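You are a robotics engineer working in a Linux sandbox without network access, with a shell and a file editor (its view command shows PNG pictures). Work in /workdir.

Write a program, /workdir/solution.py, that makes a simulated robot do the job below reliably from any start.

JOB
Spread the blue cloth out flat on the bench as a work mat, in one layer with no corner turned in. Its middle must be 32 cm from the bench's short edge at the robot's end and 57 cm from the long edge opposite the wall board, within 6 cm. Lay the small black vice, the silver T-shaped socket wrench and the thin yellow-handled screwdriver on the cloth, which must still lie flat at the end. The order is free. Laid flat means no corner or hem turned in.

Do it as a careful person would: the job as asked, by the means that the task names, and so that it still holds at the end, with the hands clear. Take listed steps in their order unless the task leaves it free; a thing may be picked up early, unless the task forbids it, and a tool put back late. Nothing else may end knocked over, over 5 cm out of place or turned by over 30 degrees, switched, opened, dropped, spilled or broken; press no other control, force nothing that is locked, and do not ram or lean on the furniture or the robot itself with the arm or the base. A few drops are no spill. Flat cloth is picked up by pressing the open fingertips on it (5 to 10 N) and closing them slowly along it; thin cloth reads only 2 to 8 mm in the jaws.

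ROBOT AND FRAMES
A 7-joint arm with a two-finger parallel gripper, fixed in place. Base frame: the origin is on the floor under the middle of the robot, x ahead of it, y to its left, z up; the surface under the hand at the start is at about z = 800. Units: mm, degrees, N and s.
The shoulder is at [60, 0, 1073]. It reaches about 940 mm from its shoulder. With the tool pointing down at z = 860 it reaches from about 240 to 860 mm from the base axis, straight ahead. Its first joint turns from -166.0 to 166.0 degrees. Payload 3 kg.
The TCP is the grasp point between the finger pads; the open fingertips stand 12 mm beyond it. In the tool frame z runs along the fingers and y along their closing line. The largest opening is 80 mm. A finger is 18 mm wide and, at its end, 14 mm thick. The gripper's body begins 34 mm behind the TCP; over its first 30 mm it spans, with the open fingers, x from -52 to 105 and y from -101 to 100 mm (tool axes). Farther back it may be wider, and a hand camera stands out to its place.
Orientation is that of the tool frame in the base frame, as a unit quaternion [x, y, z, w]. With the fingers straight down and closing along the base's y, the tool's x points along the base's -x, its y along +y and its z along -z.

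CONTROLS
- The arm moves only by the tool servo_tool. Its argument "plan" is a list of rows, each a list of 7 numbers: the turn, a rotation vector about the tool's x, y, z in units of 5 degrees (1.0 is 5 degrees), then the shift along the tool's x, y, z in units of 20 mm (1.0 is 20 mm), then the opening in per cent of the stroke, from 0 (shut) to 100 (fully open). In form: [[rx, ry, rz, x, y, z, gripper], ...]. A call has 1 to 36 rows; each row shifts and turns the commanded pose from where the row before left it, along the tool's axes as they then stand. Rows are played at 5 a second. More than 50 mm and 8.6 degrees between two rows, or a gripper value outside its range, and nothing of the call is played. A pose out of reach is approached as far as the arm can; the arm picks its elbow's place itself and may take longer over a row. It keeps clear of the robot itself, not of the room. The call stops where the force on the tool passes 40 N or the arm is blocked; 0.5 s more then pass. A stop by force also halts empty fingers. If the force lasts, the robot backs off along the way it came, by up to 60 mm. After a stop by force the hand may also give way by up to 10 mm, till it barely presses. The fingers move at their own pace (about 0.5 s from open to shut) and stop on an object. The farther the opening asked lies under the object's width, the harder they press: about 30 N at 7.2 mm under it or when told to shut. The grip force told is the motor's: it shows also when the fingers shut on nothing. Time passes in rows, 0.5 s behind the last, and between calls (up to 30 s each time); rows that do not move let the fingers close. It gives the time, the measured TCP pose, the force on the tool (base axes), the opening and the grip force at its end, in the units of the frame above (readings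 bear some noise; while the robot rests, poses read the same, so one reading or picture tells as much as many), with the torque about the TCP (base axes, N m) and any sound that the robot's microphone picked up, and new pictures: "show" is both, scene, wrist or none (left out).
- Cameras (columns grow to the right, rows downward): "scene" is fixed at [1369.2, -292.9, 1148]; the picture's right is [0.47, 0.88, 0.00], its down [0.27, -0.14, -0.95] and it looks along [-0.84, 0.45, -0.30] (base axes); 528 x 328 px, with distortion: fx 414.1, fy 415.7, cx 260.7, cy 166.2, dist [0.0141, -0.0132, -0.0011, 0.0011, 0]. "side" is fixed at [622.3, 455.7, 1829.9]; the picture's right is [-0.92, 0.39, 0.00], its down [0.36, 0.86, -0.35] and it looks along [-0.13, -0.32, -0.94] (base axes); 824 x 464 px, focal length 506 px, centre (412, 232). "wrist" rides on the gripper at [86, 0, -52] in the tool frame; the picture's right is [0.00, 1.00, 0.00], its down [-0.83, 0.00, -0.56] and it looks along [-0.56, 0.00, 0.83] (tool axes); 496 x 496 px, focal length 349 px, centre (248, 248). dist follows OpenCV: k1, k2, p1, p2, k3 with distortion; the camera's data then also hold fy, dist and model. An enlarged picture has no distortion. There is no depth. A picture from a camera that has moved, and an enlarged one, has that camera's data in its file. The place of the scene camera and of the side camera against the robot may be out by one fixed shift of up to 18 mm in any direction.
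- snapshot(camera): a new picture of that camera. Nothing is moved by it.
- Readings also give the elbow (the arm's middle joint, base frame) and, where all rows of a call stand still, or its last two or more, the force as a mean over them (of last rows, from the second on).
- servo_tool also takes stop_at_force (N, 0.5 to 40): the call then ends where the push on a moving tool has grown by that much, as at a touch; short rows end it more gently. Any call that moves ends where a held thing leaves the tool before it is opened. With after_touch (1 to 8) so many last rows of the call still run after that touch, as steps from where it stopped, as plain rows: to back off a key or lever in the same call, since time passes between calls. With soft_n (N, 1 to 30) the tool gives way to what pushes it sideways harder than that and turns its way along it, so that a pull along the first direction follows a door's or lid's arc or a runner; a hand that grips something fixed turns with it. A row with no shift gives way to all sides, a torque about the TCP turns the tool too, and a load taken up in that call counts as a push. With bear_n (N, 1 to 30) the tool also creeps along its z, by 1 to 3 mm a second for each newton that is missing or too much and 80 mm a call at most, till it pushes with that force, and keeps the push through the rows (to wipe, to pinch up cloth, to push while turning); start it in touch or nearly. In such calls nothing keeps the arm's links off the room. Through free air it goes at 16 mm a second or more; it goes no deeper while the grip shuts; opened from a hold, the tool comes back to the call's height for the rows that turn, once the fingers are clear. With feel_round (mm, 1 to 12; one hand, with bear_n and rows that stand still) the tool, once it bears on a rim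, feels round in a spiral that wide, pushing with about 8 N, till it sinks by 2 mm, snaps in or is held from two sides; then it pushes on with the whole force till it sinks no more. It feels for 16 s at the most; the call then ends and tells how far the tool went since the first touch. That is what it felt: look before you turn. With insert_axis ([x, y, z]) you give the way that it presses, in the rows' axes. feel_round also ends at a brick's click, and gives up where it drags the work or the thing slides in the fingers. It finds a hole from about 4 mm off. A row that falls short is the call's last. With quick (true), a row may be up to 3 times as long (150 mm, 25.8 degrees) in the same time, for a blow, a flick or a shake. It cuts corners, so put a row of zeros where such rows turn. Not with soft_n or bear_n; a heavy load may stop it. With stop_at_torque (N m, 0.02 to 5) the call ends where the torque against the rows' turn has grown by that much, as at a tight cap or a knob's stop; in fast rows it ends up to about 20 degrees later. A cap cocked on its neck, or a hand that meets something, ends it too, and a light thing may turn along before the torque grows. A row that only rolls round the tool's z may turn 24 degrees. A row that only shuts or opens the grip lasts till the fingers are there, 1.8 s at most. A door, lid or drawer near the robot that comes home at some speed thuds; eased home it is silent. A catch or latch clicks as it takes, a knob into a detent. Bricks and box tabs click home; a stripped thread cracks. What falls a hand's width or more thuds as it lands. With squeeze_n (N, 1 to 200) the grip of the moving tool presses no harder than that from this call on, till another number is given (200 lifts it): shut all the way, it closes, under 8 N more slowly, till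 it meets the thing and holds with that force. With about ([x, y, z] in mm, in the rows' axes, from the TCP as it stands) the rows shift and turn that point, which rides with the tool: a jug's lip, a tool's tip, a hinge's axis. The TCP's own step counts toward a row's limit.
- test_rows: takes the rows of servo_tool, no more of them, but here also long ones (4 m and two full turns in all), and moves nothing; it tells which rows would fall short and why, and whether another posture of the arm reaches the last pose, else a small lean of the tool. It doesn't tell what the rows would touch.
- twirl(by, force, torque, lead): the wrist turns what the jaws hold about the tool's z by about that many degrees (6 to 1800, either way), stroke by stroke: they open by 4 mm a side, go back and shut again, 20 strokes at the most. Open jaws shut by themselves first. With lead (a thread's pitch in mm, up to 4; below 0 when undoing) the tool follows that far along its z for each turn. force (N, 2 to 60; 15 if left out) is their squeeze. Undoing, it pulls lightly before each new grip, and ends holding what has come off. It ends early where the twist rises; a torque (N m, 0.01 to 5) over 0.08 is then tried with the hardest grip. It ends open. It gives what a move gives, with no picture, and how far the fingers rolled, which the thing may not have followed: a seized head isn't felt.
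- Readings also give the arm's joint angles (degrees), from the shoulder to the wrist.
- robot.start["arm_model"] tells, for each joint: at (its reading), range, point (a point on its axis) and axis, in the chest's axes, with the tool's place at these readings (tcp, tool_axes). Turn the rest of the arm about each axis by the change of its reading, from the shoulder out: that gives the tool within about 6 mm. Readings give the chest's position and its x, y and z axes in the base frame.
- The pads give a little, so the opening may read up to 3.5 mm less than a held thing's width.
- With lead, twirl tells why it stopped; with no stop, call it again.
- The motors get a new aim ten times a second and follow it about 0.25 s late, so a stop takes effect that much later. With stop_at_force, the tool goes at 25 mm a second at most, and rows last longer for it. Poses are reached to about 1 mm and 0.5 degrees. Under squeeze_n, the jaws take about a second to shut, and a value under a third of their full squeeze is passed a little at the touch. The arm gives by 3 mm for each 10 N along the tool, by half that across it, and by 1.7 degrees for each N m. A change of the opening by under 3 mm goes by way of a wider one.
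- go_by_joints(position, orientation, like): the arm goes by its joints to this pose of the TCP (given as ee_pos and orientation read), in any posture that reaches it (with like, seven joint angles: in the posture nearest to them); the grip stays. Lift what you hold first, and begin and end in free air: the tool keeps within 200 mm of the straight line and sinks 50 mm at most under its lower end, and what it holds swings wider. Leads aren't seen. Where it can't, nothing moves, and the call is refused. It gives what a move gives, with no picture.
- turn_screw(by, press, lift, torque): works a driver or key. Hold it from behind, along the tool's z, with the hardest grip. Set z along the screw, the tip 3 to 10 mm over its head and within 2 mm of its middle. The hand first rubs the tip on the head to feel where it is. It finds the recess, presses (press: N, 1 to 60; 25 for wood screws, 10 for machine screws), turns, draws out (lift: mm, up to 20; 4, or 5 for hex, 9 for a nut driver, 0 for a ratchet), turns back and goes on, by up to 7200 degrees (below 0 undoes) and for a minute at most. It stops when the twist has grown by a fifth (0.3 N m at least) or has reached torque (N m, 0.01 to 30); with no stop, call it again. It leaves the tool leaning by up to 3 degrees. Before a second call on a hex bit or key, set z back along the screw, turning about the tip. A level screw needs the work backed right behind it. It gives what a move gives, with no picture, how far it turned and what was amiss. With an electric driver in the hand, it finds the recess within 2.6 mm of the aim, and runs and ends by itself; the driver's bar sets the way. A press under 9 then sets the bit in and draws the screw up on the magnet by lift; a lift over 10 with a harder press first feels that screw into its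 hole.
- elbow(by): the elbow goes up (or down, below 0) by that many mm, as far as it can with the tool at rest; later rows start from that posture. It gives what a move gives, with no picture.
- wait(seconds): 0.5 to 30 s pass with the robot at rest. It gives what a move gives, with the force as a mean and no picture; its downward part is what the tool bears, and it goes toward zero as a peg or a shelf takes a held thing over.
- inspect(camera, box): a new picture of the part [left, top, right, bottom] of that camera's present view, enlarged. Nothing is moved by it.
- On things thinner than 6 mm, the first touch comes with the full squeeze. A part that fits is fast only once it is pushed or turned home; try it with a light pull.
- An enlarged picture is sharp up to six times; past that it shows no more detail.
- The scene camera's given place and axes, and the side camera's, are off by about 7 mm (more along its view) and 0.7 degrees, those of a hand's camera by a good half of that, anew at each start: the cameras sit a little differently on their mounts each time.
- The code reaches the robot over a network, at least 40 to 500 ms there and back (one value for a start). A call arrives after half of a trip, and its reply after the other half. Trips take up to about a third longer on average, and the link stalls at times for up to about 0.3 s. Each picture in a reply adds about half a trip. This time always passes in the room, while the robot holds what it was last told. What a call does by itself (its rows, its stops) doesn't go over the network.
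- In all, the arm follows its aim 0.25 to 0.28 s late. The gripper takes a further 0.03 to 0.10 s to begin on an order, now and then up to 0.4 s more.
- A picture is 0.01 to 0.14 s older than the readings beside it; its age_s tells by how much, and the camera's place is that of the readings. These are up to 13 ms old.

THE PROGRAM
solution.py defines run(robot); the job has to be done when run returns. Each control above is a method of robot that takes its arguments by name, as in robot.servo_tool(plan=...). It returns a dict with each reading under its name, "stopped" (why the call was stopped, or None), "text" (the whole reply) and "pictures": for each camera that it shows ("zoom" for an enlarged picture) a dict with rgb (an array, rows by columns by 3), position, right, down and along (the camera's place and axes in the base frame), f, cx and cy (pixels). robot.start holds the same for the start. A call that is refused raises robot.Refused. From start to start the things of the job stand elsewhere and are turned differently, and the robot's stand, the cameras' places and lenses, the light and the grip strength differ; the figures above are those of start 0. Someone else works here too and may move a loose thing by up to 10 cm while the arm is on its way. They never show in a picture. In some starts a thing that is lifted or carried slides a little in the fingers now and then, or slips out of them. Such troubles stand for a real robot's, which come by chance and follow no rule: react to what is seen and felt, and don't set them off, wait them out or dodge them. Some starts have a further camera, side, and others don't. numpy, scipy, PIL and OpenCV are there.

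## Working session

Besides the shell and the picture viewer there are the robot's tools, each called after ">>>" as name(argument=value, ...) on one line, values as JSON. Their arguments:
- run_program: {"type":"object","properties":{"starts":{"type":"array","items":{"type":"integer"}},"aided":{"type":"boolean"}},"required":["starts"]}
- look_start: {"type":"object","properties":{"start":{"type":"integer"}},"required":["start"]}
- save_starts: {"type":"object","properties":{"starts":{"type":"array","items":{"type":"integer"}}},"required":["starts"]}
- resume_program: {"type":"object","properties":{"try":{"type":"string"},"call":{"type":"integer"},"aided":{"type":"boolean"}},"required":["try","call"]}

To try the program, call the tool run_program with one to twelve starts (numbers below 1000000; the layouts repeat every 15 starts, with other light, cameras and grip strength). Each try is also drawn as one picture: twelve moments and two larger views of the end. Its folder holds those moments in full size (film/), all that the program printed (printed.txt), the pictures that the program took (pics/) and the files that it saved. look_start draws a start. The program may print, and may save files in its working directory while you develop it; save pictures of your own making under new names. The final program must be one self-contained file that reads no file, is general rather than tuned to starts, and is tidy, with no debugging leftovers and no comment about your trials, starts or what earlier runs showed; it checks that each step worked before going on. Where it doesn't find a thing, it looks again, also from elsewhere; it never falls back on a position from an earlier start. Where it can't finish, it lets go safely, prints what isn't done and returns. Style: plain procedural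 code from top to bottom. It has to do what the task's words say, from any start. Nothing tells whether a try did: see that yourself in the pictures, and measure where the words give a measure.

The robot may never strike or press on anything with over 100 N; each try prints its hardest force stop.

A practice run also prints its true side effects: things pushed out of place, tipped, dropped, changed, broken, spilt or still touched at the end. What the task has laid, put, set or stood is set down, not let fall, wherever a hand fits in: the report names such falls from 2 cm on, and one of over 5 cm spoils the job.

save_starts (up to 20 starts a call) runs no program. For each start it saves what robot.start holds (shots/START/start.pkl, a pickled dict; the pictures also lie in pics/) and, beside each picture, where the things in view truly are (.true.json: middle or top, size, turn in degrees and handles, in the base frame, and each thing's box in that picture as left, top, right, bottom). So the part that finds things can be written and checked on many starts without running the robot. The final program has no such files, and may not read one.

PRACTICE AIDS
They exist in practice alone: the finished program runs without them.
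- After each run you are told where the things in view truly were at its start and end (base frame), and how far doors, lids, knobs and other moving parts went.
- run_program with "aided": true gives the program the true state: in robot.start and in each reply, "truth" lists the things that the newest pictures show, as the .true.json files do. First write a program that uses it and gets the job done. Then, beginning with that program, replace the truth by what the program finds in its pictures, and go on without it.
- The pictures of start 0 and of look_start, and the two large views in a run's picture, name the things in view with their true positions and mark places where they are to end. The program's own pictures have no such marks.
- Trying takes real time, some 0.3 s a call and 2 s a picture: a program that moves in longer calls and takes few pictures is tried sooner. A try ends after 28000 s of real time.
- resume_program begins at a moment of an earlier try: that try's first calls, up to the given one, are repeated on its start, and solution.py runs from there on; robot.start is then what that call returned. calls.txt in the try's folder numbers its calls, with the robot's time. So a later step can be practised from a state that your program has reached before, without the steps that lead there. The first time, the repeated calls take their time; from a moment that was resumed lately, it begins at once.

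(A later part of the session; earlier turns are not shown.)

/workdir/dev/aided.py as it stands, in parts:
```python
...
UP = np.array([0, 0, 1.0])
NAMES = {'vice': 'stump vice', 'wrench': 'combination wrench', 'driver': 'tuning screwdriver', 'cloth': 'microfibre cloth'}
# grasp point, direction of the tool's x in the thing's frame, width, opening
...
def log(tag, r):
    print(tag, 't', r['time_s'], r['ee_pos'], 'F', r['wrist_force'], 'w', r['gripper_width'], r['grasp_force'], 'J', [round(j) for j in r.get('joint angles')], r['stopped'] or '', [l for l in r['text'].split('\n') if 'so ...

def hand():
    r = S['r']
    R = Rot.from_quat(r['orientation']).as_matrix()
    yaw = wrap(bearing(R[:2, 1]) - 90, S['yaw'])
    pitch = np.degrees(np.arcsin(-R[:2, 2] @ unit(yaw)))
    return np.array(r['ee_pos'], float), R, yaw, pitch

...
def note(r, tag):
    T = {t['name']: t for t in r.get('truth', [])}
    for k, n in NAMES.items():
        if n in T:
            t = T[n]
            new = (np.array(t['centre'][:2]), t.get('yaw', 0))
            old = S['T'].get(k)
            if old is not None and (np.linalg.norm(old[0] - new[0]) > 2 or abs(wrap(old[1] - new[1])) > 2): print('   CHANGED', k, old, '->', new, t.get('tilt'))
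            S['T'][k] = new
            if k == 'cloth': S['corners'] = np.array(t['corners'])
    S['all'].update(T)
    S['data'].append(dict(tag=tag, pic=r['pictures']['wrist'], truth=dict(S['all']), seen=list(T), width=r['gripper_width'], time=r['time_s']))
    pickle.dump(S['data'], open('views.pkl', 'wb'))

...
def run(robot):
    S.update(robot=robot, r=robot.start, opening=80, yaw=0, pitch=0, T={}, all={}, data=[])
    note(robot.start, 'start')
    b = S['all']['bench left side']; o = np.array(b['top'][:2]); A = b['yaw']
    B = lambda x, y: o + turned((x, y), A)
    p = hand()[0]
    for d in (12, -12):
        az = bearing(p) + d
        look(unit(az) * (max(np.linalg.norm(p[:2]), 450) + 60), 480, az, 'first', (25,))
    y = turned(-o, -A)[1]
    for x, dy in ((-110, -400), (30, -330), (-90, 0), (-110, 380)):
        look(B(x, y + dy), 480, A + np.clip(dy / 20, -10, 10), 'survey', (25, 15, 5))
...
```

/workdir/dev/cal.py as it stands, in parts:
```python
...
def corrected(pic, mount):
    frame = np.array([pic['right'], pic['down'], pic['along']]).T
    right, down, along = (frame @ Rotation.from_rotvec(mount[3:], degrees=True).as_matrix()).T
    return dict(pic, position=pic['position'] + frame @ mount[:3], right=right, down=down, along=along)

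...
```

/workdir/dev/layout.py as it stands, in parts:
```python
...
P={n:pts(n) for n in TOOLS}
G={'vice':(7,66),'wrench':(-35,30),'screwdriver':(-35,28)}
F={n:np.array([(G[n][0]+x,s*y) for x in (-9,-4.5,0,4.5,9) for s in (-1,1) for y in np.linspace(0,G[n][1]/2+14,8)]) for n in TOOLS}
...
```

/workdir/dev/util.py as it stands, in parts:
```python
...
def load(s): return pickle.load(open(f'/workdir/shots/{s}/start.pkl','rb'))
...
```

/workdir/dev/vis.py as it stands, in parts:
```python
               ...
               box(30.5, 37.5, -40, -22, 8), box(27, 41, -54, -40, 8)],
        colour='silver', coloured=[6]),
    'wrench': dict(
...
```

View /workdir/dev/o.png

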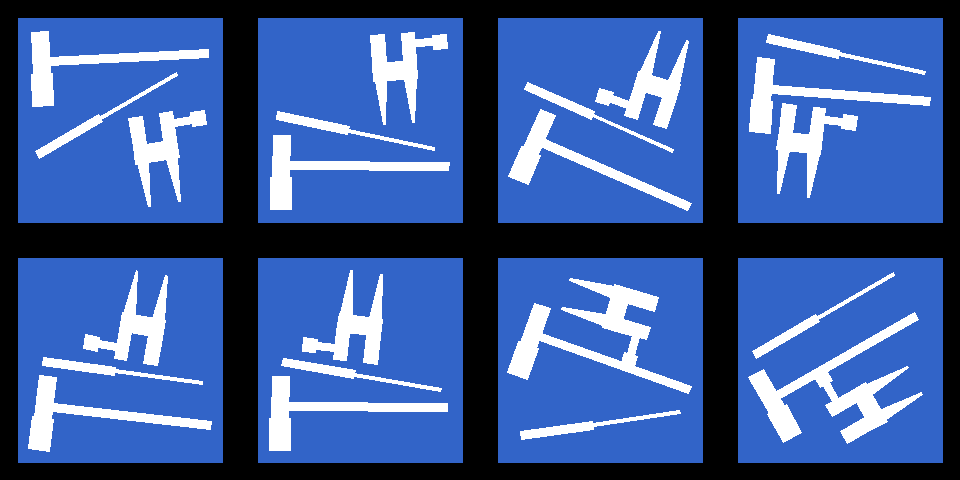

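```bash
cd /workdir/dev; cat > main.py <<'E'
"""Slide the blue cloth to its place on the bench and lay the vice, wrench and screwdriver on it.

Everything is found with the wrist camera. Lengths are mm and angles degrees, in the base frame.
The hand's attitude is a yaw (at 0 the camera is on the -x side of the fingers) and a pitch
(above 0 the fingers swing toward the camera's side, at 34 the camera looks straight down).
"""
import itertools
from types import SimpleNamespace

import cv2
import numpy as np
from scipy import fft, ndimage
from scipy.optimize import least_squares
from scipy.spatial.transform import Rotation

BENCH_Z = 800.0
FROM_SHORT_EDGE, FROM_LONG_EDGE = 320.0, 570.0
MOST_OFFSET = 30.0          # how far off that place the cloth may be aimed to keep clear of things
PLACE_TOLERANCE = 45.0      # the job's 60 mm, less a margin for measuring
CLOTH_SIDE, CLOTH_THICK = 205.0, 4.0
CARRY_LIFT = 38.0
TRIES = 9                   # for each thing and step

SHOULDER = np.array([60.0, 0.0, 1073.0])
CAMERA = np.array([86.0, 0.0, -52.0])
CAMERA_DOWN, CAMERA_ALONG = np.array([-0.83, 0.0, -0.56]), np.array([-0.56, 0.0, 0.83])
UP = np.array([0.0, 0.0, 1.0])
MAP_HALF, MAP_RES = 700.0, 2.0


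def box(x0, x1, y0, y1, z0, z1=None):
    z1 = z0 if z1 is None else z1
    return np.array([(x0, y0, z0), (x1, y0, z1), (x1, y1, z1), (x0, y1, z0)], float)


# Each tool in its own frame, x along its length. parts: outlines with their heights; groups: the
# parts that must each be seen; grips: places along x, best first; slot: x, y and turn on the cloth.
TOOLS = {
    "vice": dict(
        parts=[box(-1, 17, -22, 22, 14), box(17, 45, 8, 22, 14), box(17, 45, -22, -9, 14),
               np.array([(-45, 14, 9), (-1, 9, 13), (-1, 20.5, 13), (-45, 16, 9)]),
               np.array([(-45, -16, 9), (-1, -20.5, 13), (-1, -9, 13), (-45, -14, 9)]),
               box(30.5, 37.5, -40, -22, 8), box(27, 41, -54, -40, 8)],
        groups=[0, 0, 0, 1, 1, 2, 2], colour="silver", coloured=[6], least_outline=0.42,
        grips=[7, 13, -8], width=44, openings=[66, 54], headroom=9, slot=(34, 42, 90)),
    "wrench": dict(
        parts=[box(-90, -69, -44, -12, 13), box(-88, -71, -12, 30, 13), box(-71, 88, -4, 4, 10, 3)],
        groups=[0, 1, 2], colour="silver", coloured=[0, 1, 2], least_outline=0.5,
        grips=[-35, -48, -20, -5], width=8, openings=[30, 18], headroom=3.5, slot=(1, -46, 0)),
    "screwdriver": dict(
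        parts=[box(-81, -8, -4, 4, 4), box(-8, 80, -1.5, 1.5, 3)],
        groups=[0, 1], colour="yellow", coloured=[0], least_outline=0.5,
        grips=[-35, -22, -50, -66], width=7, openings=[28, 17], headroom=3.5, slot=(-3, -8, -9)),
}


class CannotFinish(Exception):
    pass


# ---------------------------------------------------------------- plane geometry

def unit(angle):
    return np.array([np.cos(np.radians(angle)), np.sin(np.radians(angle))])


def turned(points, angle):
    c, s = unit(angle)
    return np.asarray(points, float) @ np.array([[c, s], [-s, c]])


def bearing(vector):
    return np.degrees(np.arctan2(vector[1], vector[0]))


def wrap(angle, middle=0.0, period=360.0):
    return (angle - middle + period / 2) % period - period / 2 + middle


def above(xy, z):
    return np.array([xy[0], xy[1], z], float)


def distance(a, b):
    return float(np.linalg.norm(np.subtract(a, b)))


def depth_in(polygon, points):
    """How far each point lies inside the polygon (below 0: outside)."""
    polygon = np.float32(polygon)
    return np.array([cv2.pointPolygonTest(polygon, (float(p[0]), float(p[1])), True) for p in points])


def hull(points):
    return cv2.convexHull(np.float32(points))[:, 0].astype(float)


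def square(xy, yaw):
    return xy + turned(CLOTH_SIDE / 2 * np.array([(1, 1), (-1, 1), (-1, -1), (1, -1)]), yaw)


def placed(points, pose):
    """Points of a tool's own frame in the base frame; side -1 is the tool lying on its other face."""
    return pose["xy"] + turned(points[:, :2] * (1, pose["side"]), pose["yaw"])


def make_probes(tool):
    """Points on a tool's rim with their normals and groups, and points in and beside its coloured parts."""
    rim, normal, group, core, flank = [], [], [], [], []
    for k, part in enumerate(tool["parts"]):
        others = [other[:, :2] for other in tool["parts"] if other is not part]
        for a, b in zip(part, np.roll(part, -1, 0)):
            length = distance(a[:2], b[:2])
            out = np.array([b[1] - a[1], a[0] - b[0], 0]) / length
            count = int(length / 2)
            for p in a + (np.arange(count)[:, None] + 0.5) / count * (b - a):
                at_rim, beside = np.max([depth_in(other, [p, p + 6 * out]) for other in others], 0)
                if at_rim > -0.5:
                    continue
                rim.append(p)
                normal.append(complex(*out[:2]) ** 2)
                group.append(tool["groups"][k])
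                if k in tool["coloured"]:
                    core.append(p - 3 * out)
                    if beside < -4:
                        flank.append(p + 6 * out)
    return SimpleNamespace(rim=np.array(rim), normal=np.array(normal), group=np.array(group),
                           core=np.array(core), flank=np.array(flank))


PROBES = {name: make_probes(tool) for name, tool in TOOLS.items()}


def rim_of(name, pose):
    return placed(PROBES[name].rim, pose)


def finger_prints(grip, opening):
    """Points of the bench that the open fingertips cover, in the tool's own frame."""
    return np.array([(grip + x, side * (opening / 2 + y))
                     for x in (-9, 0, 9) for y in (0, 7, 14) for side in (-1, 1)])


# ---------------------------------------------------------------- pictures

def project(pic, points):
    ray = np.asarray(points, float) - pic["position"]
    scale = pic["f"] / np.maximum(ray @ pic["along"], 1.0)
    return pic["cx"] - 0.5 + scale * (ray @ pic["right"]), pic["cy"] - 0.5 + scale * (ray @ pic["down"])


def on_bench(pic, pixels):
    slopes = (np.reshape(pixels, (-1, 2)) + 0.5 - (pic["cx"], pic["cy"])) / pic["f"]
    ray = pic["along"] + slopes @ np.array([pic["right"], pic["down"]])
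    return (pic["position"] + ray * (BENCH_Z - pic["position"][2]) / ray[:, 2:])[:, :2]


def clear_of_fingers(pic, opening):
    mask = np.zeros(pic["rgb"].shape[:2], np.uint8)
    for side in (-1, 1):
        ray = np.array([(x, side * (opening / 2 + y), z) for x in (-11, 11)
                        for y, z in ((0, 12), (15, 12), (0, -30), (42, -30))]) - CAMERA
        slopes = np.c_[ray[:, 1], ray @ CAMERA_DOWN] / (ray @ CAMERA_ALONG)[:, None]
        cv2.fillConvexPoly(mask, np.int32(hull(slopes * pic["f"] + (pic["cx"], pic["cy"]))), 1)
    return 1 - cv2.dilate(mask, np.ones((31, 31), np.uint8))


def remounted(pic, mount):
    """The picture with its camera shifted and turned by mount (3 shifts, 3 turns, in its own axes)."""
    frame = np.array([pic["right"], pic["down"], pic["along"]]).T
    right, down, along = (frame @ Rotation.from_rotvec(mount[3:], degrees=True).as_matrix()).T
    return dict(pic, position=pic["position"] + frame @ mount[:3], right=right, down=down, along=along)


def fit_mount(pics):
    """The camera's mounting error: the one with which the pictures agree on the bench top."""
    sift = cv2.SIFT_create(1500, contrastThreshold=0.008, enable_precise_upscale=True)
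    marks = []
    for pic in pics:
        keys, codes = sift.detectAndCompute(cv2.cvtColor(pic["rgb"], cv2.COLOR_RGB2GRAY), pic["clear"])
        if keys:
            marks.append((pic, np.array([key.pt for key in keys]), codes))
    pairs = []
    for (a, at_a, codes_a), (b, at_b, codes_b) in itertools.combinations(marks, 2):
        matches = cv2.BFMatcher(crossCheck=True).match(codes_a, codes_b)
        p, q = at_a[[m.queryIdx for m in matches]], at_b[[m.trainIdx for m in matches]]
        near = np.linalg.norm(on_bench(a, p) - on_bench(b, q), axis=1) < 30
        if near.sum() >= 5:
            pairs.append((a, p[near], b, q[near]))

    def gaps(mount):
        return np.concatenate([on_bench(remounted(a, mount), p) - on_bench(remounted(b, mount), q)
                               for a, p, b, q in pairs])

    mount, usual = np.zeros(6), np.array([3, 3, 8, 0.4, 0.4, 0.4])
    for scale in (8, 4, 3, 2, 1.5, 1.5) if pairs else ():
        weight = 1 / np.hypot(1, np.linalg.norm(gaps(mount), axis=1, keepdims=True) / scale)
        mount = least_squares(lambda m: np.r_[(weight * gaps(m)).ravel() / 3, m / usual], mount, x_scale=usual).x
    return mount


def top_view(pic, z, res, middle=None, half=None):
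    """The picture redrawn from straight above, true to scale at height z; columns are x, rows y."""
    height = pic["position"][2] - z
    middle = on_bench(pic, (pic["cx"], pic["cy"]))[0] if middle is None else np.asarray(middle)
    half = height if half is None else half
    steps = np.arange(-half, half + res / 2, res)
    x, y = np.meshgrid(middle[0] + steps, middle[1] + steps)
    u, v = np.float32(project(pic, np.dstack([x, y, np.full(x.shape, z)])))
    rgb = cv2.GaussianBlur(np.float32(pic["rgb"]), (0, 0), max(0.5, 0.4 * res * pic["f"] / height))
    valid = cv2.erode(cv2.remap(pic["clear"], u, v, cv2.INTER_NEAREST), np.ones((3, 3), np.uint8))
    return SimpleNamespace(rgb=cv2.remap(rgb, u, v, cv2.INTER_LINEAR, borderMode=cv2.BORDER_REPLICATE),
                           valid=valid > 0, origin=middle - half, res=res, z=z, xy=np.dstack([x, y]))


def gradients(top):
    """Relative change of each colour channel per pixel, as x + iy."""
    level = np.log(top.rgb + 15)
    return (cv2.Scharr(level, -1, 1, 0) + 1j * cv2.Scharr(level, -1, 0, 1)) / 32 * top.valid[..., None]


def edge_field(top, floor):
    """Edge directions at twice their angle, so that light on dark equals dark on light; size 0 to 1."""
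    slope = gradients(top)
    return (slope * slope).mean(2) / ((abs(slope) ** 2).mean(2) + floor ** 2)


def colour_field(top, colour):
    """How blue, yellow or silver (grey and lighter than its surroundings) each place is, 0 to 1."""
    r, g, b = np.moveaxis(top.rgb + 10, 2, 0)
    if colour == "blue":
        cues = [(b - r) / (b + r) / 0.12 - 1]
    elif colour == "yellow":
        cues = [(np.minimum(r, 1.25 * g) - b) / (r + b) / 0.2 - 0.7, r / 50 - 1.2]
    else:
        low, high = top.rgb.min(2) + 10, top.rgb.max(2) + 10
        around = cv2.medianBlur(np.uint8(np.minimum(low, 255)), 2 * int(30 / top.res) + 1)
        cues = [2 * np.log(low / around), 5 * low / high - 2.2]
    return np.clip(cues, 0, 1).prod(0) * top.valid


# ---------------------------------------------------------------- finding the bench

def edge_points(pic):
    """Places of the edges in a picture, were they on the bench top, and their normals toward the dark."""
    top = top_view(pic, BENCH_Z, MAP_RES)
    slope = ndimage.gaussian_filter(gradients(top).mean(2), 1.0)
    on_edge = cv2.Canny(np.int16(slope.real * 1000), np.int16(slope.imag * 1000), 15, 30, L2gradient=True) > 0
    return top.xy[on_edge], -np.c_[slope.real[on_edge], slope.imag[on_edge]] / abs(slope[on_edge])[:, None]


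def agreed_lengths(edges, angle, offsets):
    """For lines with this normal, the length of edge on them that more than one picture shows.

    Lines of the floor shift from picture to picture; those of the bench top stay.
    """
    counts = []
    for points, normals in edges:
        facing = points[normals @ unit(angle) > 0.97]
        count = np.histogram(facing @ unit(angle), np.r_[offsets - 1, offsets[-1] + 1])[0]
        counts.append(ndimage.maximum_filter1d(np.convolve(count, np.ones(3), "same"), 5))
    return MAP_RES * (np.sum(counts, 0) - np.max(counts, 0))


def near_edge(edges, angles, farthest):
    """The long straight edge of the dark bench top that faces the robot: (normal's angle, offset) or None."""
    offsets = np.arange(100, 800, 2.0)
    lengths = np.array([agreed_lengths(edges, a, offsets) * (offsets < farthest(a)) for a in angles])
    row, column = np.unravel_index(lengths.argmax(), lengths.shape)
    if lengths[row, column] < 150:
        return None
    angle, offset = angles[row], offsets[column]
    points, normals = (np.concatenate(part) for part in zip(*edges))
    for band in (10, 6, 4):
        on_line = points[(abs(points @ unit(angle) - offset) < band) & (normals @ unit(angle) > 0.97)]
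        dx, dy, x, y = cv2.fitLine(np.float32(on_line), cv2.DIST_HUBER, 0, 0.01, 0.001).ravel()
        angle = wrap(bearing((dx, dy)) + 90, angle, 180)
        offset = unit(angle) @ (x, y)
    return angle, offset


def free_corner(edges, angle, offset):
    """The corner where the near edge ends at the open long edge, on the right; None if it isn't seen."""
    across, along = unit(angle), unit(angle + 90)
    sideways = np.arange(-1100, 100, 2.0)
    front = np.concatenate([p[(abs(p @ across - offset) < 6) & (n @ across > 0.95)] @ along for p, n in edges])
    covered = np.histogram(front, np.arange(-1500, 501, 10))[0] > 1
    summed = lambda upto: np.interp(upto, np.arange(-1490, 501, 10), 10 * np.cumsum(covered))
    before, beyond = summed(sideways + 200) - summed(sideways), summed(sideways - 20) - summed(sideways - 320)
    inside = [(p[keep], n[keep]) for p, n in edges for keep in [abs(p @ across - offset - 250) < 250]]
    length = agreed_lengths(inside, angle + 90, sideways)
    score = ndimage.gaussian_filter1d(length, 2) * (length > 100) * (before > 60) * (beyond < 80)
    return across * offset + along * sideways[score.argmax()] if score.any() else None


# ---------------------------------------------------------------- finding the cloth and the tools

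def see_cloth(pic):
    """The cloth, if the picture shows the whole of it, with whatever lies on it."""
    top = top_view(pic, BENCH_Z + CLOTH_THICK, 1.0)
    blue = cv2.morphologyEx(np.uint8(colour_field(top, "blue") > 0.5), cv2.MORPH_OPEN, np.ones((5, 5), np.uint8))
    blue = cv2.morphologyEx(blue, cv2.MORPH_CLOSE, cv2.getStructuringElement(cv2.MORPH_ELLIPSE, (27, 27)))
    well_inside = ndimage.minimum_filter(top.valid, 7, mode="constant")
    best = None
    for contour in cv2.findContours(blue, cv2.RETR_EXTERNAL, cv2.CHAIN_APPROX_NONE)[0]:
        share = cv2.contourArea(contour) / CLOTH_SIDE ** 2
        if 0.4 < share < 1.25 and well_inside[contour[:, 0, 1], contour[:, 0, 0]].all():
            if best is None or abs(share - 1) < abs(best["share"] - 1):
                outline = top.origin + contour[:, 0]
                moments = cv2.moments(np.float32(outline))
                xy = np.array([moments["m10"], moments["m01"]]) / moments["m00"]
                yaw = np.angle(-np.sum(((outline - xy) @ (1, 1j)) ** 4), deg=True) / 4
                best = dict(xy=xy, yaw=yaw, outline=outline, share=share)
    return best


def lies_flat(cloth):
    """Flat means that it covers its full area and reaches out to all four corners."""
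    short = -depth_in(cloth["outline"], square(cloth["xy"], cloth["yaw"]))
    return cloth["share"] > 0.95 and short.max() < 13


def rough_poses(name, pic, count=6):
    """The best few matches of a tool's outline and colour, over all places and turns."""
    probes, top = PROBES[name], top_view(pic, BENCH_Z + 10, 2.0)
    size = len(top.valid)
    shape = (fft.next_fast_len(size + 50),) * 2
    fields = [edge_field(top, 0.05), colour_field(top, TOOLS[name]["colour"])]
    spectra = fft.fft2(np.complex64([ndimage.gaussian_filter(field, 0.7) for field in fields]), shape)
    best, best_yaw = np.full((size, size), -1.0), np.zeros((size, size))
    for yaw in range(0, 360, 4):
        kernels = np.zeros((2, *shape), np.complex64)
        for k, points, weight in ((0, probes.rim, probes.normal * np.exp(2j * np.radians(yaw))),
                                  (1, probes.core, 0.5), (1, probes.flank, -0.5)):
            columns, rows = np.rint(turned(points[:, :2], yaw) / top.res).astype(int).T
            np.add.at(kernels[k], (rows, columns), weight / len(points))
        score = fft.ifft2((spectra * fft.fft2(kernels).conj()).sum(0)).real[:size, :size]
        best_yaw[score > best] = yaw
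        best = np.maximum(best, score)
    peaks = np.argwhere(best == ndimage.maximum_filter(best, 7))
    peaks = peaks[np.argsort(-best[tuple(peaks.T)])[:count]]
    return [dict(xy=top.xy[r, c], yaw=best_yaw[r, c]) for r, c in peaks]


def fit_tool(name, pic, guess):
    """The best pose near a guess, with how much of the tool is in view and how well that matches."""
    probes, top = PROBES[name], top_view(pic, BENCH_Z + 10, 1.0, guess["xy"], 115)
    edges = ndimage.gaussian_filter(edge_field(top, 0.03), 0.8)
    colour = colour_field(top, TOOLS[name]["colour"])
    nudges = np.array(list(itertools.product(range(-2, 3), repeat=3)))
    eye, height = complex(*pic["position"][:2]), pic["position"][2] - BENCH_Z

    def sample(field, points, poses, side):
        at = poses[:, :2] @ [[1], [1j]] + np.exp(1j * np.radians(poses[:, 2:])) * (points[:, :2] @ (1, 1j * side))
        at = eye + (at - eye) * (height - 10) / (height - 2 - points[:, 2]) - complex(*top.origin)
        return ndimage.map_coordinates(field, [at.imag, at.real], order=1)

    fits = []
    for side in (1, -1):
        pose, normal = np.r_[guess["xy"], guess["yaw"]], probes.normal if side > 0 else probes.normal.conj()
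        for step in (2.0, 1.0, 0.4):
            poses = pose + step * nudges
            facing = normal * np.exp(2j * np.radians(poses[:, 2:]))
            match = (sample(edges, probes.rim, poses, side) * facing.conj()).real
            paint = sample(colour, probes.core, poses, side).mean(1) - sample(colour, probes.flank, poses, side).mean(1)
            k = np.argmax(match.mean(1) + 0.5 * paint)
            pose = poses[k]
        fits.append(dict(xy=pose[:2], yaw=pose[2], side=side, outline=match[k].mean(), paint=paint[k],
                         weakest=min(match[k][probes.group == g].mean() for g in set(probes.group)),
                         seen=sample(np.float32(top.valid), probes.rim, pose[None], side).mean()))
    return max(fits, key=quality)


def quality(fit):
    return fit["outline"] + 0.5 * fit["paint"]


def convincing(name, fit):
    return fit["outline"] > TOOLS[name]["least_outline"] and fit["weakest"] > 0.3 and fit["paint"] > 0.3


def see_tool(name, pic, last):
    """The tool's pose by this picture: the last one if that is out of view, None if the tool has gone."""
    if last:
        fit = fit_tool(name, pic, last)
        if fit["seen"] < 0.95:
            return last
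        if convincing(name, fit) and distance(fit["xy"], last["xy"]) < 4:
            return fit
    fits = [fit_tool(name, pic, guess) for guess in rough_poses(name, pic) + ([last] if last else [])]
    return max((fit for fit in fits if convincing(name, fit)), key=quality, default=None)


# ---------------------------------------------------------------- moving the arm

def attitude(yaw, pitch):
    return Rotation.from_euler("ZY", [yaw, 180 + pitch], degrees=True).as_matrix()


def usable_yaw(yaw, xy):
    """The same yaw, counted so that the last joint is nearest to the middle of its range."""
    return wrap(yaw, bearing(xy[:2] - SHOULDER[:2]) + 45)


def reachable(position, yaw, pitch):
    """Whether the wrist is neither too near to the shoulder nor too far, and clear of its roll limits."""
    fingers = attitude(yaw, pitch)[:, 2]
    flange = position - 207 * fingers - SHOULDER
    outward = flange - (flange @ fingers) * fingers
    wrist = np.linalg.norm(flange - 88 * outward / np.linalg.norm(outward))
    return 260 < wrist < 700 and -105 < yaw - bearing(flange) < 197


def hand(job):
    return np.array(job.reply["ee_pos"], float)


def go(job, position, yaw=None, pitch=None, opening=None, step=45.0, rest=0, show="none", **options):
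    """Move in a straight line, step mm a row. Tells whether the hand got there without a stop."""
    frame = Rotation.from_quat(job.reply["orientation"]).as_matrix()
    start = np.array([wrap(bearing(frame[:2, 1]) - 90, job.yaw_now), 0.0])
    start[1] = np.degrees(np.arcsin(-frame[:2, 2] @ unit(start[0])))
    job.yaw = job.yaw if yaw is None else yaw
    job.pitch = job.pitch if pitch is None else pitch
    job.opening = job.opening if opening is None else opening
    shift, turn = position - hand(job), (job.yaw, job.pitch) - start
    count = int(max(1, np.ceil(np.linalg.norm(shift) / step), np.ceil(np.linalg.norm(turn) / 8)))
    rows = []
    for k in range(1, count + 1):
        then = attitude(*(start + turn * k / count))
        spin = Rotation.from_matrix(frame.T @ then).as_rotvec(degrees=True)
        rows.append(np.r_[spin / 5, frame.T @ shift / count / 20, job.opening / 0.8].tolist())
        frame = then
    rows += [[0.0] * 6 + [job.opening / 0.8]] * rest
    for first in range(0, len(rows), 36):
        last = first + 36 >= len(rows)
        job.reply = job.robot.servo_tool(plan=rows[first:first + 36], show=show if last else "none", **options)
        if job.reply["stopped"]:
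            break
    frame = Rotation.from_quat(job.reply["orientation"]).as_matrix()
    job.yaw_now = wrap(bearing(frame[:2, 1]) - 90, start[0] + turn[0] / 2)
    if job.reply["stopped"]:
        job.yaw = job.yaw_now
    return not job.reply["stopped"] and distance(hand(job), position) < 12


def set_jaws(job, opening):
    job.opening = opening
    job.reply = job.robot.servo_tool(plan=[[0.0] * 6 + [opening / 0.8]] * 2, show="none")
    return job.reply["gripper_width"]


def rise(job, height=75.0):
    """Straight up, till the fingers are clear of everything that lies on the bench."""
    if hand(job)[2] < BENCH_Z + height - 5:
        go(job, above(hand(job), BENCH_Z + height), step=25)


def feel_down(job, xy, z, show="none"):
    """Go down gently till something is touched near height z. Gives the height over z at which it ended."""
    for _ in range(3):
        before = hand(job)[2]
        go(job, above(xy, z - 8), step=2.5, stop_at_force=2.5, show=show)
        if hand(job)[2] < z + 3 or before - hand(job)[2] < 1.5:
            break
    return hand(job)[2] - z


def tip_drop(pitch):
    """How far the lowest corner of the fingertips lies under the TCP."""
    return unit(abs(pitch)) @ (12, 9)


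def picture(job):
    if "wrist" not in (job.reply.get("pictures") or {}):
        job.reply = dict(job.reply, pictures=job.robot.snapshot(camera="wrist")["pictures"])
    pic = job.reply["pictures"]["wrist"]
    return remounted(dict(pic, clear=clear_of_fingers(pic, job.reply["gripper_width"])), job.mount)


def view(job, xy, height, yaw=None, most_pitch=34):
    """A picture centred on xy from that height, as nearly from above as the arm can take it."""
    rise(job)
    radial = bearing(xy - SHOULDER[:2])
    yaws = [job.yaw if yaw is None else yaw, radial, radial + 180]
    pitches = [pitch for pitch in (34, 25, 15) if pitch <= most_pitch]
    for inward, wanted, pitch in itertools.product((0, 100, -100, 200, -200), yaws, pitches):
        frame, aim = attitude(wanted, pitch), xy - inward * unit(radial)
        sight = frame @ CAMERA_ALONG
        position = above(aim, BENCH_Z) + sight * height / sight[2] - frame @ CAMERA
        if reachable(position, usable_yaw(wanted, position), pitch):
            go(job, position, usable_yaw(wanted, position), pitch, opening=80, rest=2, show="wrist")
            break
    return picture(job)


# ---------------------------------------------------------------- looking round

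def take_in(job, pic):
    """Bring what is known of the cloth and the tools up to date with a picture."""
    job.cloth = see_cloth(pic) or job.cloth
    for name in TOOLS:
        job.tools[name] = see_tool(name, pic, job.tools[name])


def survey(job):
    """Find the bench's two edges and from them the cloth's place; note what else lies about."""
    start = hand(job)[:2]
    heading, pics, edge = bearing(start), [], None
    for swing, radius, height in ((8, 470, 400), (-8, 570, 500), (-30, 500, 450), (30, 500, 450)):
        pics.append(view(job, radius * unit(heading + swing), height, heading + swing, 25))
        edge = near_edge([edge_points(pic) for pic in pics], heading + np.arange(-70, 70, 0.5),
                         lambda angle: start @ unit(angle) + 150)
        if edge:
            break
    if not edge:
        raise CannotFinish("the bench's short edge was not found")

    # Along that edge from left to right, then back from the far side; further views only if the corner is missed.
    angle, offset = edge
    stops = [(200, 400, 10), (230, 0, 0), (200, -420, -10), (330, -360, -10), (400, -140, 165),
             (170, -560, -25), (260, -620, -15), (150, -300, 0)]
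    for count, (inward, left, twist) in enumerate(stops, 1):
        pics.append(view(job, turned((offset + inward, left), angle), 470, angle + twist, 25 if twist < 90 else 34))
        if count < 5:
            continue
        if count == 5:
            job.mount = fit_mount(pics)
            pics = [remounted(pic, job.mount) for pic in pics]
        edges = [edge_points(pic) for pic in pics]
        edge = near_edge(edges, angle + np.arange(-4, 4.1, 0.25), lambda _: offset + 30)
        corner = free_corner(edges, *edge) if edge else None
        if corner is not None:
            break
    else:
        raise CannotFinish("the bench's long edge was not found")

    job.corner, job.bench_yaw = corner, edge[0]
    job.goal = corner + turned((FROM_SHORT_EDGE, FROM_LONG_EDGE), job.bench_yaw)
    for pic in reversed(pics):
        job.cloth = job.cloth or see_cloth(pic)
        for name in TOOLS:
            job.tools[name] = job.tools[name] or see_tool(name, pic, None)
    job.clutter = clutter_map(job, pics)


def look_for(job, name, yaw=None):
    """Look at a thing from above. If it isn't where it was, look from higher up, then all over the bench."""
    last = job.cloth if name == "cloth" else job.tools[name] or job.lost_at.get(name)
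    views = []
    if last:
        views = [(last["xy"], 340 if name == "cloth" else 300, yaw), (last["xy"], 430, job.bench_yaw + 90)]
    for height, twist in ((430, 0), (330, 165)):
        views += [(job.goal + turned(spot, job.bench_yaw), height, job.bench_yaw + twist)
                  for spot in ((0, 0), (120, -200), (-130, -300), (-150, 150), (-130, 430), (130, 150))]
    for count, (xy, height, wanted) in enumerate(views):
        if name == "cloth":
            job.cloth = None
        elif count:
            job.tools[name] = None
        known = job.tools.get(name)
        take_in(job, view(job, xy, height, wanted))
        found = job.cloth if name == "cloth" else job.tools[name]
        if found and found is not known:
            if distance(found["xy"], xy) < 60:
                return found
            take_in(job, view(job, found["xy"], 340 if name == "cloth" else 300))
            found = job.cloth if name == "cloth" else job.tools[name]
            if found:
                return found
    raise CannotFinish(f"the {name} was not found")


# ---------------------------------------------------------------- choosing places

def cells(job, points):
    return (np.asarray(points) - job.goal + MAP_HALF) / MAP_RES


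def map_of(job, polygons):
    """A map of the bench round the cloth's place that is true within the polygons."""
    mask = np.zeros((int(2 * MAP_HALF / MAP_RES) + 1,) * 2, np.uint8)
    for polygon in polygons:
        cv2.fillPoly(mask, [np.int32(np.rint(cells(job, polygon)))], 1)
    return mask > 0


def shapes(poses):
    return [placed(part, pose) for name, pose in poses.items() if pose for part in TOOLS[name]["parts"]]


def room_map(taken):
    """Distance to the nearest place that is taken; within such places it goes on below 0."""
    if not taken.any():
        return np.full(taken.shape, MAP_HALF)
    return MAP_RES * (ndimage.distance_transform_edt(~taken) - ndimage.distance_transform_edt(taken))


def least_room(job, room, points):
    at = cells(job, points)
    return ndimage.map_coordinates(room, [at[..., 1], at[..., 0]], order=1).min(-1)


def clutter_map(job, pics):
    """Where the pictures show the edges of things other than the job's own, or show nothing at all."""
    seen, marked = 0, 0
    for pic in pics:
        top = top_view(pic, BENCH_Z + 2, MAP_RES, job.goal, MAP_HALF)
        seen = seen + top.valid
        marked = marked + ndimage.maximum_filter(abs(gradients(top)).max(2) > 0.07, 3)
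    own = shapes(job.tools) + ([job.cloth["outline"]] if job.cloth else [])
    return (2 * marked >= seen) & (room_map(map_of(job, own)) > 14)


def swept_by_cloth(job, target):
    return hull(np.r_[job.cloth["outline"], square(target, job.bench_yaw)])


def in_the_way(job, target):
    swept = swept_by_cloth(job, target)
    return [name for name, pose in job.tools.items()
            if pose and depth_in(swept, rim_of(name, pose)[::3]).max() > -12]


def choose_target(job):
    """The place for the cloth: near to the one asked for, and lying on or against as little as possible."""
    def cost(target):
        covered = (job.clutter & map_of(job, [square(target, job.bench_yaw)])).sum() * MAP_RES ** 2
        return distance(target, job.goal) + 50 * len(in_the_way(job, target)) + covered / 70

    offsets = [o for o in itertools.product(range(-30, 31, 5), repeat=2) if np.hypot(*o) <= MOST_OFFSET]
    return min((job.goal + turned(offset, job.bench_yaw) for offset in offsets), key=cost)


def choose_parking(job, name, target):
    """A free spot of the bench near the tool, off the cloth's way, with room for the fingers."""
    tool, now = TOOLS[name], job.tools[name]
    bench = job.corner + turned([(15, 15), (2000, 15), (2000, 2000), (15, 2000)], job.bench_yaw)
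    others = shapes({other: pose for other, pose in job.tools.items() if other != name})
    room = room_map(job.clutter | ~map_of(job, [bench]) | map_of(job, others + [swept_by_cloth(job, target)]))
    needed = np.r_[PROBES[name].rim[::3, :2], finger_prints(tool["grips"][0], tool["openings"][0])]
    spots = job.goal + np.array(list(itertools.product(range(-500, 501, 20), repeat=2)))
    spots = spots[abs(np.linalg.norm(spots - SHOULDER[:2], axis=1) - 540) < 160]
    options = []
    for twist in (0, 90, 180, 270):
        yaw = job.bench_yaw + twist
        free = least_room(job, room, spots[:, None] + placed(needed, dict(now, xy=0, yaw=yaw)))
        cost = np.linalg.norm(spots - now["xy"], axis=1) + abs(wrap(yaw - now["yaw"])) / 3 - 25 * np.minimum(free, 28)
        options.append((cost.min(), dict(now, xy=spots[cost.argmin()], yaw=yaw)))
    return min(options, key=lambda option: option[0])[1]


def nominal_slot(job, name):
    x, y, twist = TOOLS[name]["slot"]
    yaw = wrap(job.cloth["yaw"], job.bench_yaw, 90)
    side = job.tools[name]["side"] if job.tools[name] else 1
    return dict(xy=job.cloth["xy"] + turned((x, y), yaw), yaw=yaw + twist, side=side)


def choose_slot(job, name):
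    """The roomiest pose near the tool's slot, given what lies on the cloth and what is still to come."""
    tool, slot = TOOLS[name], nominal_slot(job, name)
    lying = {other: pose for other, pose in job.tools.items() if other != name}
    coming = {other: nominal_slot(job, other) for other in lying if not on_cloth(job, other)}
    taken = map_of(job, shapes(lying) + shapes(coming))
    room, finger_room = room_map(taken | ~map_of(job, [job.cloth["outline"]])), room_map(taken)
    prints = finger_prints(tool["grips"][0], tool["width"] + 12)
    spots = slot["xy"] + np.array(list(itertools.product(range(-24, 25, 2), repeat=2)))
    options = []
    for twist in range(-12, 13, 3):
        pose = dict(slot, xy=0, yaw=slot["yaw"] + twist)
        free = np.minimum(least_room(job, room, spots[:, None] + rim_of(name, pose)),
                          least_room(job, finger_room, spots[:, None] + placed(prints, pose)) + 5)
        cost = 0.15 * (np.linalg.norm(spots - slot["xy"], axis=1) + abs(twist)) - free
        options.append((cost.min(), dict(pose, xy=spots[cost.argmin()], free=free[cost.argmin()])))
    return min(options, key=lambda option: option[0])[1]


def on_cloth(job, name):
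    """Whether the tool lies wholly on the cloth and across no other tool."""
    pose = job.tools[name]
    if not pose or not job.cloth:
        return False
    rim = rim_of(name, pose)[::2]
    others = shapes({other: at for other, at in job.tools.items() if other != name})
    return depth_in(job.cloth["outline"], rim).min() > 1 and all(depth_in(part, rim).max() < 1.5 for part in others)


def choose_grasp(job, name, goal):
    """Where and how to hold the tool so that the arm reaches both ends of the carry; None if it can't."""
    tool, pose = TOOLS[name], job.tools[name]
    room = room_map(map_of(job, shapes({other: at for other, at in job.tools.items() if other != name})))
    options = []
    for (rank, grip), opening, flip in itertools.product(enumerate(tool["grips"]), tool["openings"], (0, 180)):
        start, end = (at["xy"] + grip * unit(at["yaw"]) for at in (pose, goal))
        yaws = usable_yaw(pose["yaw"] + flip, start), usable_yaw(goal["yaw"] + flip, end)
        free = least_room(job, room, placed(finger_prints(grip, opening), pose))
        for pitch in (0, 5, -5, 10, 15, 20, 25, 30):
            if all(reachable(above(xy, BENCH_Z + 13), yaw, pitch) for xy, yaw in zip((start, end), yaws)):
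                cost = (6 * rank + 2 * (tool["openings"][0] - opening) + abs(pitch) - 12 * min(free, 5)
                        + (abs(yaws[0] - job.yaw) + abs(yaws[1] - yaws[0])) / 30
                        + 40 * job.blocked[name].count((grip, opening)))
                options.append(SimpleNamespace(cost=cost, start=start, end=end, yaws=yaws, pitch=pitch,
                                               grip=grip, opening=opening))
                break
    return min(options, key=lambda option: option.cost, default=None)


# ---------------------------------------------------------------- handling

def support_z(job, xy):
    return BENCH_Z + (CLOTH_THICK if job.cloth and depth_in(job.cloth["outline"], [xy])[0] > -5 else 0)


def holds(job, name):
    return abs(job.reply["gripper_width"] - TOOLS[name]["width"]) < 0.1 * TOOLS[name]["width"] + 3


def still_there(job, name):
    """Whether the part of the tool that the newest picture shows is where it was."""
    fit = fit_tool(name, picture(job), job.tools[name])
    sideways = turned(fit["xy"] - job.tools[name]["xy"], -fit["yaw"])[1]
    return fit["outline"] > 0.3 * fit["seen"] and abs(sideways) < 5


def pick_up(job, name, grasp):
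    """Close the fingers on the tool just over what it lies on, and lift it."""
    tool, support = TOOLS[name], support_z(job, grasp.start)
    touch_z = support + tip_drop(grasp.pitch)
    if not go(job, above(grasp.start, touch_z + 70), grasp.yaws[0], grasp.pitch, grasp.opening, show="wrist"):
        return False
    if not still_there(job, name) or not go(job, above(grasp.start, touch_z + 27)):
        return False
    if feel_down(job, grasp.start, touch_z, show="wrist") > tool["headroom"]:
        job.blocked[name].append((grasp.grip, grasp.opening))
        return False
    picture(job)
    go(job, above(grasp.start, hand(job)[2] + (2.0 if support > BENCH_Z else 1.0)))
    set_jaws(job, 0)
    if not holds(job, name):
        job.blocked[name].append((grasp.grip, grasp.opening))
        set_jaws(job, min(grasp.opening, job.reply["gripper_width"] + 14))
        return False
    job.blocked[name].clear()
    job.held, job.held_over = name, hand(job)[2] - support
    return go(job, above(grasp.start, hand(job)[2] + CARRY_LIFT), step=13) and holds(job, name)


def put_down(job, xy, insist=True):
    """Lower what is held till it rests and let go. Unless insisting, keep it if it lands on something high."""
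    rest_z = support_z(job, xy) + job.held_over
    if holds(job, job.held) and hand(job)[2] > rest_z + 24:
        go(job, above(xy, rest_z + 22), step=13)
    if holds(job, job.held) and feel_down(job, xy, rest_z) > 14 and not insist and holds(job, job.held):
        return False
    set_jaws(job, min(80, job.reply["gripper_width"] + 12))
    job.held = None
    return True


def carry(job, name, choose_goal):
    """One try at moving a tool. The next look shows how it went."""
    grasp = choose_grasp(job, name, choose_goal()) if job.tools[name] else None
    pose = look_for(job, name, grasp and grasp.yaws[0])
    goal = choose_goal()
    grasp = choose_grasp(job, name, goal)
    if not grasp:
        raise CannotFinish(f"the {name} is out of reach")
    if pick_up(job, name, grasp):
        height = hand(job)[2]
        if go(job, above(grasp.end, height), grasp.yaws[1], step=30) and not put_down(job, grasp.end, insist=False):
            go(job, above(grasp.end, height), step=13)
            go(job, above(grasp.start, height), grasp.yaws[0], step=30)
        job.tools[name] = pose = dict(pose, xy=hand(job)[:2] - grasp.grip * unit(pose["yaw"] + job.yaw - grasp.yaws[0]),
                                      yaw=pose["yaw"] + job.yaw - grasp.yaws[0])
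    if job.held:
        put_down(job, hand(job)[:2])
    job.lost_at[name] = pose
    rise(job)


def cloth_unmoved(job):
    """Whether the blue in the newest picture still fills the cloth's outline and no more."""
    top = top_view(picture(job), BENCH_Z + CLOTH_THICK, 4.0, hand(job)[:2], 120)
    depth = depth_in(job.cloth["outline"], top.xy[top.valid])
    blue = colour_field(top, "blue")[top.valid] > 0.5
    return (blue != (depth > 0))[abs(depth) > 7].mean() < 0.04


def slide_cloth(job, target):
    """Draw the cloth along the bench under two fingertips by its leading hem, which keeps it spread."""
    cloth = job.cloth
    way = bearing(target - cloth["xy"])
    lead, twist = wrap(cloth["yaw"], way, 90), wrap(job.bench_yaw - cloth["yaw"], 0, 90)
    hold = turned((CLOTH_SIDE / 2 - 27, 0.7 * (way - lead)), lead)
    start, end = cloth["xy"] + hold, target + turned(hold, twist)
    touch_z = BENCH_Z + CLOTH_THICK + tip_drop(0)
    options = [(yaw, pitch) for pitch in (0, 10, 20) for yaw in
               sorted((usable_yaw(lead + flip, start) for flip in (0, 180)), key=lambda yaw: abs(yaw - job.yaw))
               if reachable(above(start, touch_z), yaw, pitch) and reachable(above(end, touch_z), yaw + twist, pitch)]
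    if not options:
        raise CannotFinish("the cloth is out of reach")
    yaw, pitch = options[0]
    if (go(job, above(start, touch_z + 80), yaw, pitch, 80, show="wrist") and cloth_unmoved(job)
            and go(job, above(start, touch_z + 24)) and abs(feel_down(job, start, touch_z, show="wrist")) < 6
            and cloth_unmoved(job)):
        go(job, above(end, hand(job)[2]), yaw + twist, step=15, bear_n=4)
        job.cloth = dict(cloth, xy=cloth["xy"] + hand(job)[:2] - start)
    rise(job)


# ---------------------------------------------------------------- the job

def count_try(job, step):
    job.tries[step] = job.tries.get(step, 0) + 1
    if job.tries[step] > TRIES:
        raise CannotFinish(f"could not {step}")


def spread_cloth(job):
    """Clear the way, then slide the cloth to its place."""
    while True:
        for name in TOOLS:
            if not job.tools[name]:
                look_for(job, name)
        if not job.cloth:
            look_for(job, "cloth")
        target = choose_target(job)
        if not in_the_way(job, target):
            look_for(job, "cloth", job.bench_yaw + 90)
            if distance(job.cloth["xy"], target) < 12 and lies_flat(job.cloth):
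                return
        for name in in_the_way(job, target)[:1]:
            count_try(job, f"move the {name} out of the cloth's way")
            carry(job, name, lambda: choose_parking(job, name, target))
            look_for(job, name)
            break
        else:
            count_try(job, "lay the cloth flat in its place")
            slide_cloth(job, target)


def still_to_do(job):
    missing = [f"the {name} is not on the cloth" for name in TOOLS if not on_cloth(job, name)]
    if not job.cloth or job.goal is None or distance(job.cloth["xy"], job.goal) > PLACE_TOLERANCE:
        missing.append("the cloth is not in its place")
    if job.cloth and not lies_flat(job.cloth):
        missing.append("the cloth does not lie flat")
    return missing


def work(job):
    survey(job)
    while still_to_do(job):
        if not job.cloth or distance(job.cloth["xy"], job.goal) > PLACE_TOLERANCE or not lies_flat(job.cloth):
            spread_cloth(job)
            continue
        name = next(name for name in TOOLS if not on_cloth(job, name))
        count_try(job, f"lay the {name} on the cloth")
        carry(job, name, lambda: choose_slot(job, name))
        look_for(job, "cloth")


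def run(robot):
    job = SimpleNamespace(robot=robot, reply=robot.start, yaw=0.0, yaw_now=0.0, pitch=0.0, opening=80.0,
                          mount=np.zeros(6), goal=None, cloth=None, tools=dict.fromkeys(TOOLS), lost_at={},
                          held=None, blocked={name: [] for name in TOOLS}, tries={})
    try:
        work(job)
        print("Done: the cloth lies flat, %.0f mm from its place, with the three tools on it."
              % distance(job.cloth["xy"], job.goal))
    except (CannotFinish, robot.Refused) as reason:
        if job.held:
            put_down(job, hand(job)[:2])
        rise(job, 150)
        print(f"Not finished: {reason}; " + ", ".join(still_to_do(job)) + ".")
E
cat > ev2.py <<'E'
import sys,pickle,time
from main import *
for run_ in sys.argv[1:]:
    D=pickle.load(open(f'../runs/{run_}/views.pkl','rb'))
    b=D[0]['truth']['bench left side']
    pics=[dict(d['pic'],clear=clear_of_fingers(d['pic'],d['width'])) for d in D[1:7]]
    t=time.time()
    start=D[0]['pic']['position'][:2]+(86,0)
    e=near_edge([edge_points(p) for p in pics[:2]],bearing(start)+np.arange(-70,70,.5),lambda a:start@unit(a)+150)
    m=fit_mount(pics);pics=[remounted(p,m) for p in pics]
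    E=[edge_points(p) for p in pics]
    e2=near_edge(E,e[0]+np.arange(-4,4.1,.25),lambda _:e[1]+30)
    c=free_corner(E,*e2)
    goal=c+turned((320,570),e2[0])
    print(run_,np.round(e,1),np.round(e2,1),'goal err',turned(goal-b['top'][:2],-b['yaw']).round(1),round(time.time()-t,1))
    for d in D[1:]:
        p=remounted(dict(d['pic'],clear=clear_of_fingers(d['pic'],d['width'])),m)
        c=see_cloth(p)
        if c:
            T=d['truth']['microfibre cloth']
            print('   ',d['tag'],(c['xy']-T['centre'][:2]).round(1),round(wrap(c['yaw']-b['yaw'],0,90),1),round(c['share'],3),(-depth_in(c["outline"], square(c["xy"], c["yaw"]))).round())
E
python3 ev2.py 005_start3 005_start6 005_start5 005_start2
```

```text
005_start3 [ 45.1 370.5] [ 45.  371.7] goal err [1.6 1.9] 1.8
    first [-2.1  4.1] -1.9 1.04 [ 4.  3. -3.  1.]
    survey [-1.   4.1] -2.0 1.033 [ 4.  3. -2.  2.]
    pre cloth [-2.5  0.9] -1.9 1.031 [ 5.  3. -1.  2.]
    after cloth [-1.9  0.4] -1.7 1.031 [ 5.  3. -1.  2.]
    end [-0.   0.1] -1.7 1.026 [ 5.  3. -1.  3.]
005_start6 [ 45.  368.2] [ 45.  370.7] goal err [0.6 2.1] 1.4
    survey [0.  1.3] -2.0 1.039 [ 4.  2. -2.  1.]
    pre cloth [-0.8  1.1] -2.0 1.039 [ 4.  2. -2.  1.]
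    after cloth [-1.2  0.2] -1.9 1.031 [ 5.  3. -2.  1.]
    lost vice [-0.7  0.6] -2.0 1.032 [ 5.  3. -2.  2.]
    end [-0.2  0.2] -1.9 1.031 [ 5.  2. -2.  2.]
005_start5 [-44.5 270. ] [-45.  270.1] goal err [0.4 2.1] 1.2
    first [-0.7  0.8] -1.9 1.046 [ 2. -3.  1.  4.]
    survey [-0.4  0.4] -1.9 1.047 [ 2. -2.  1.  4.]
005_start2 [ 44.7 270.4] [ 44.9 271.3] goal err [1.6 1.3] 1.1
    first [-0.9  0.4] -2.0 1.044 [ 5.  2. -2.  1.]
    survey [-0.2  0.4] -1.9 1.043 [ 4.  2. -2.  1.]
```

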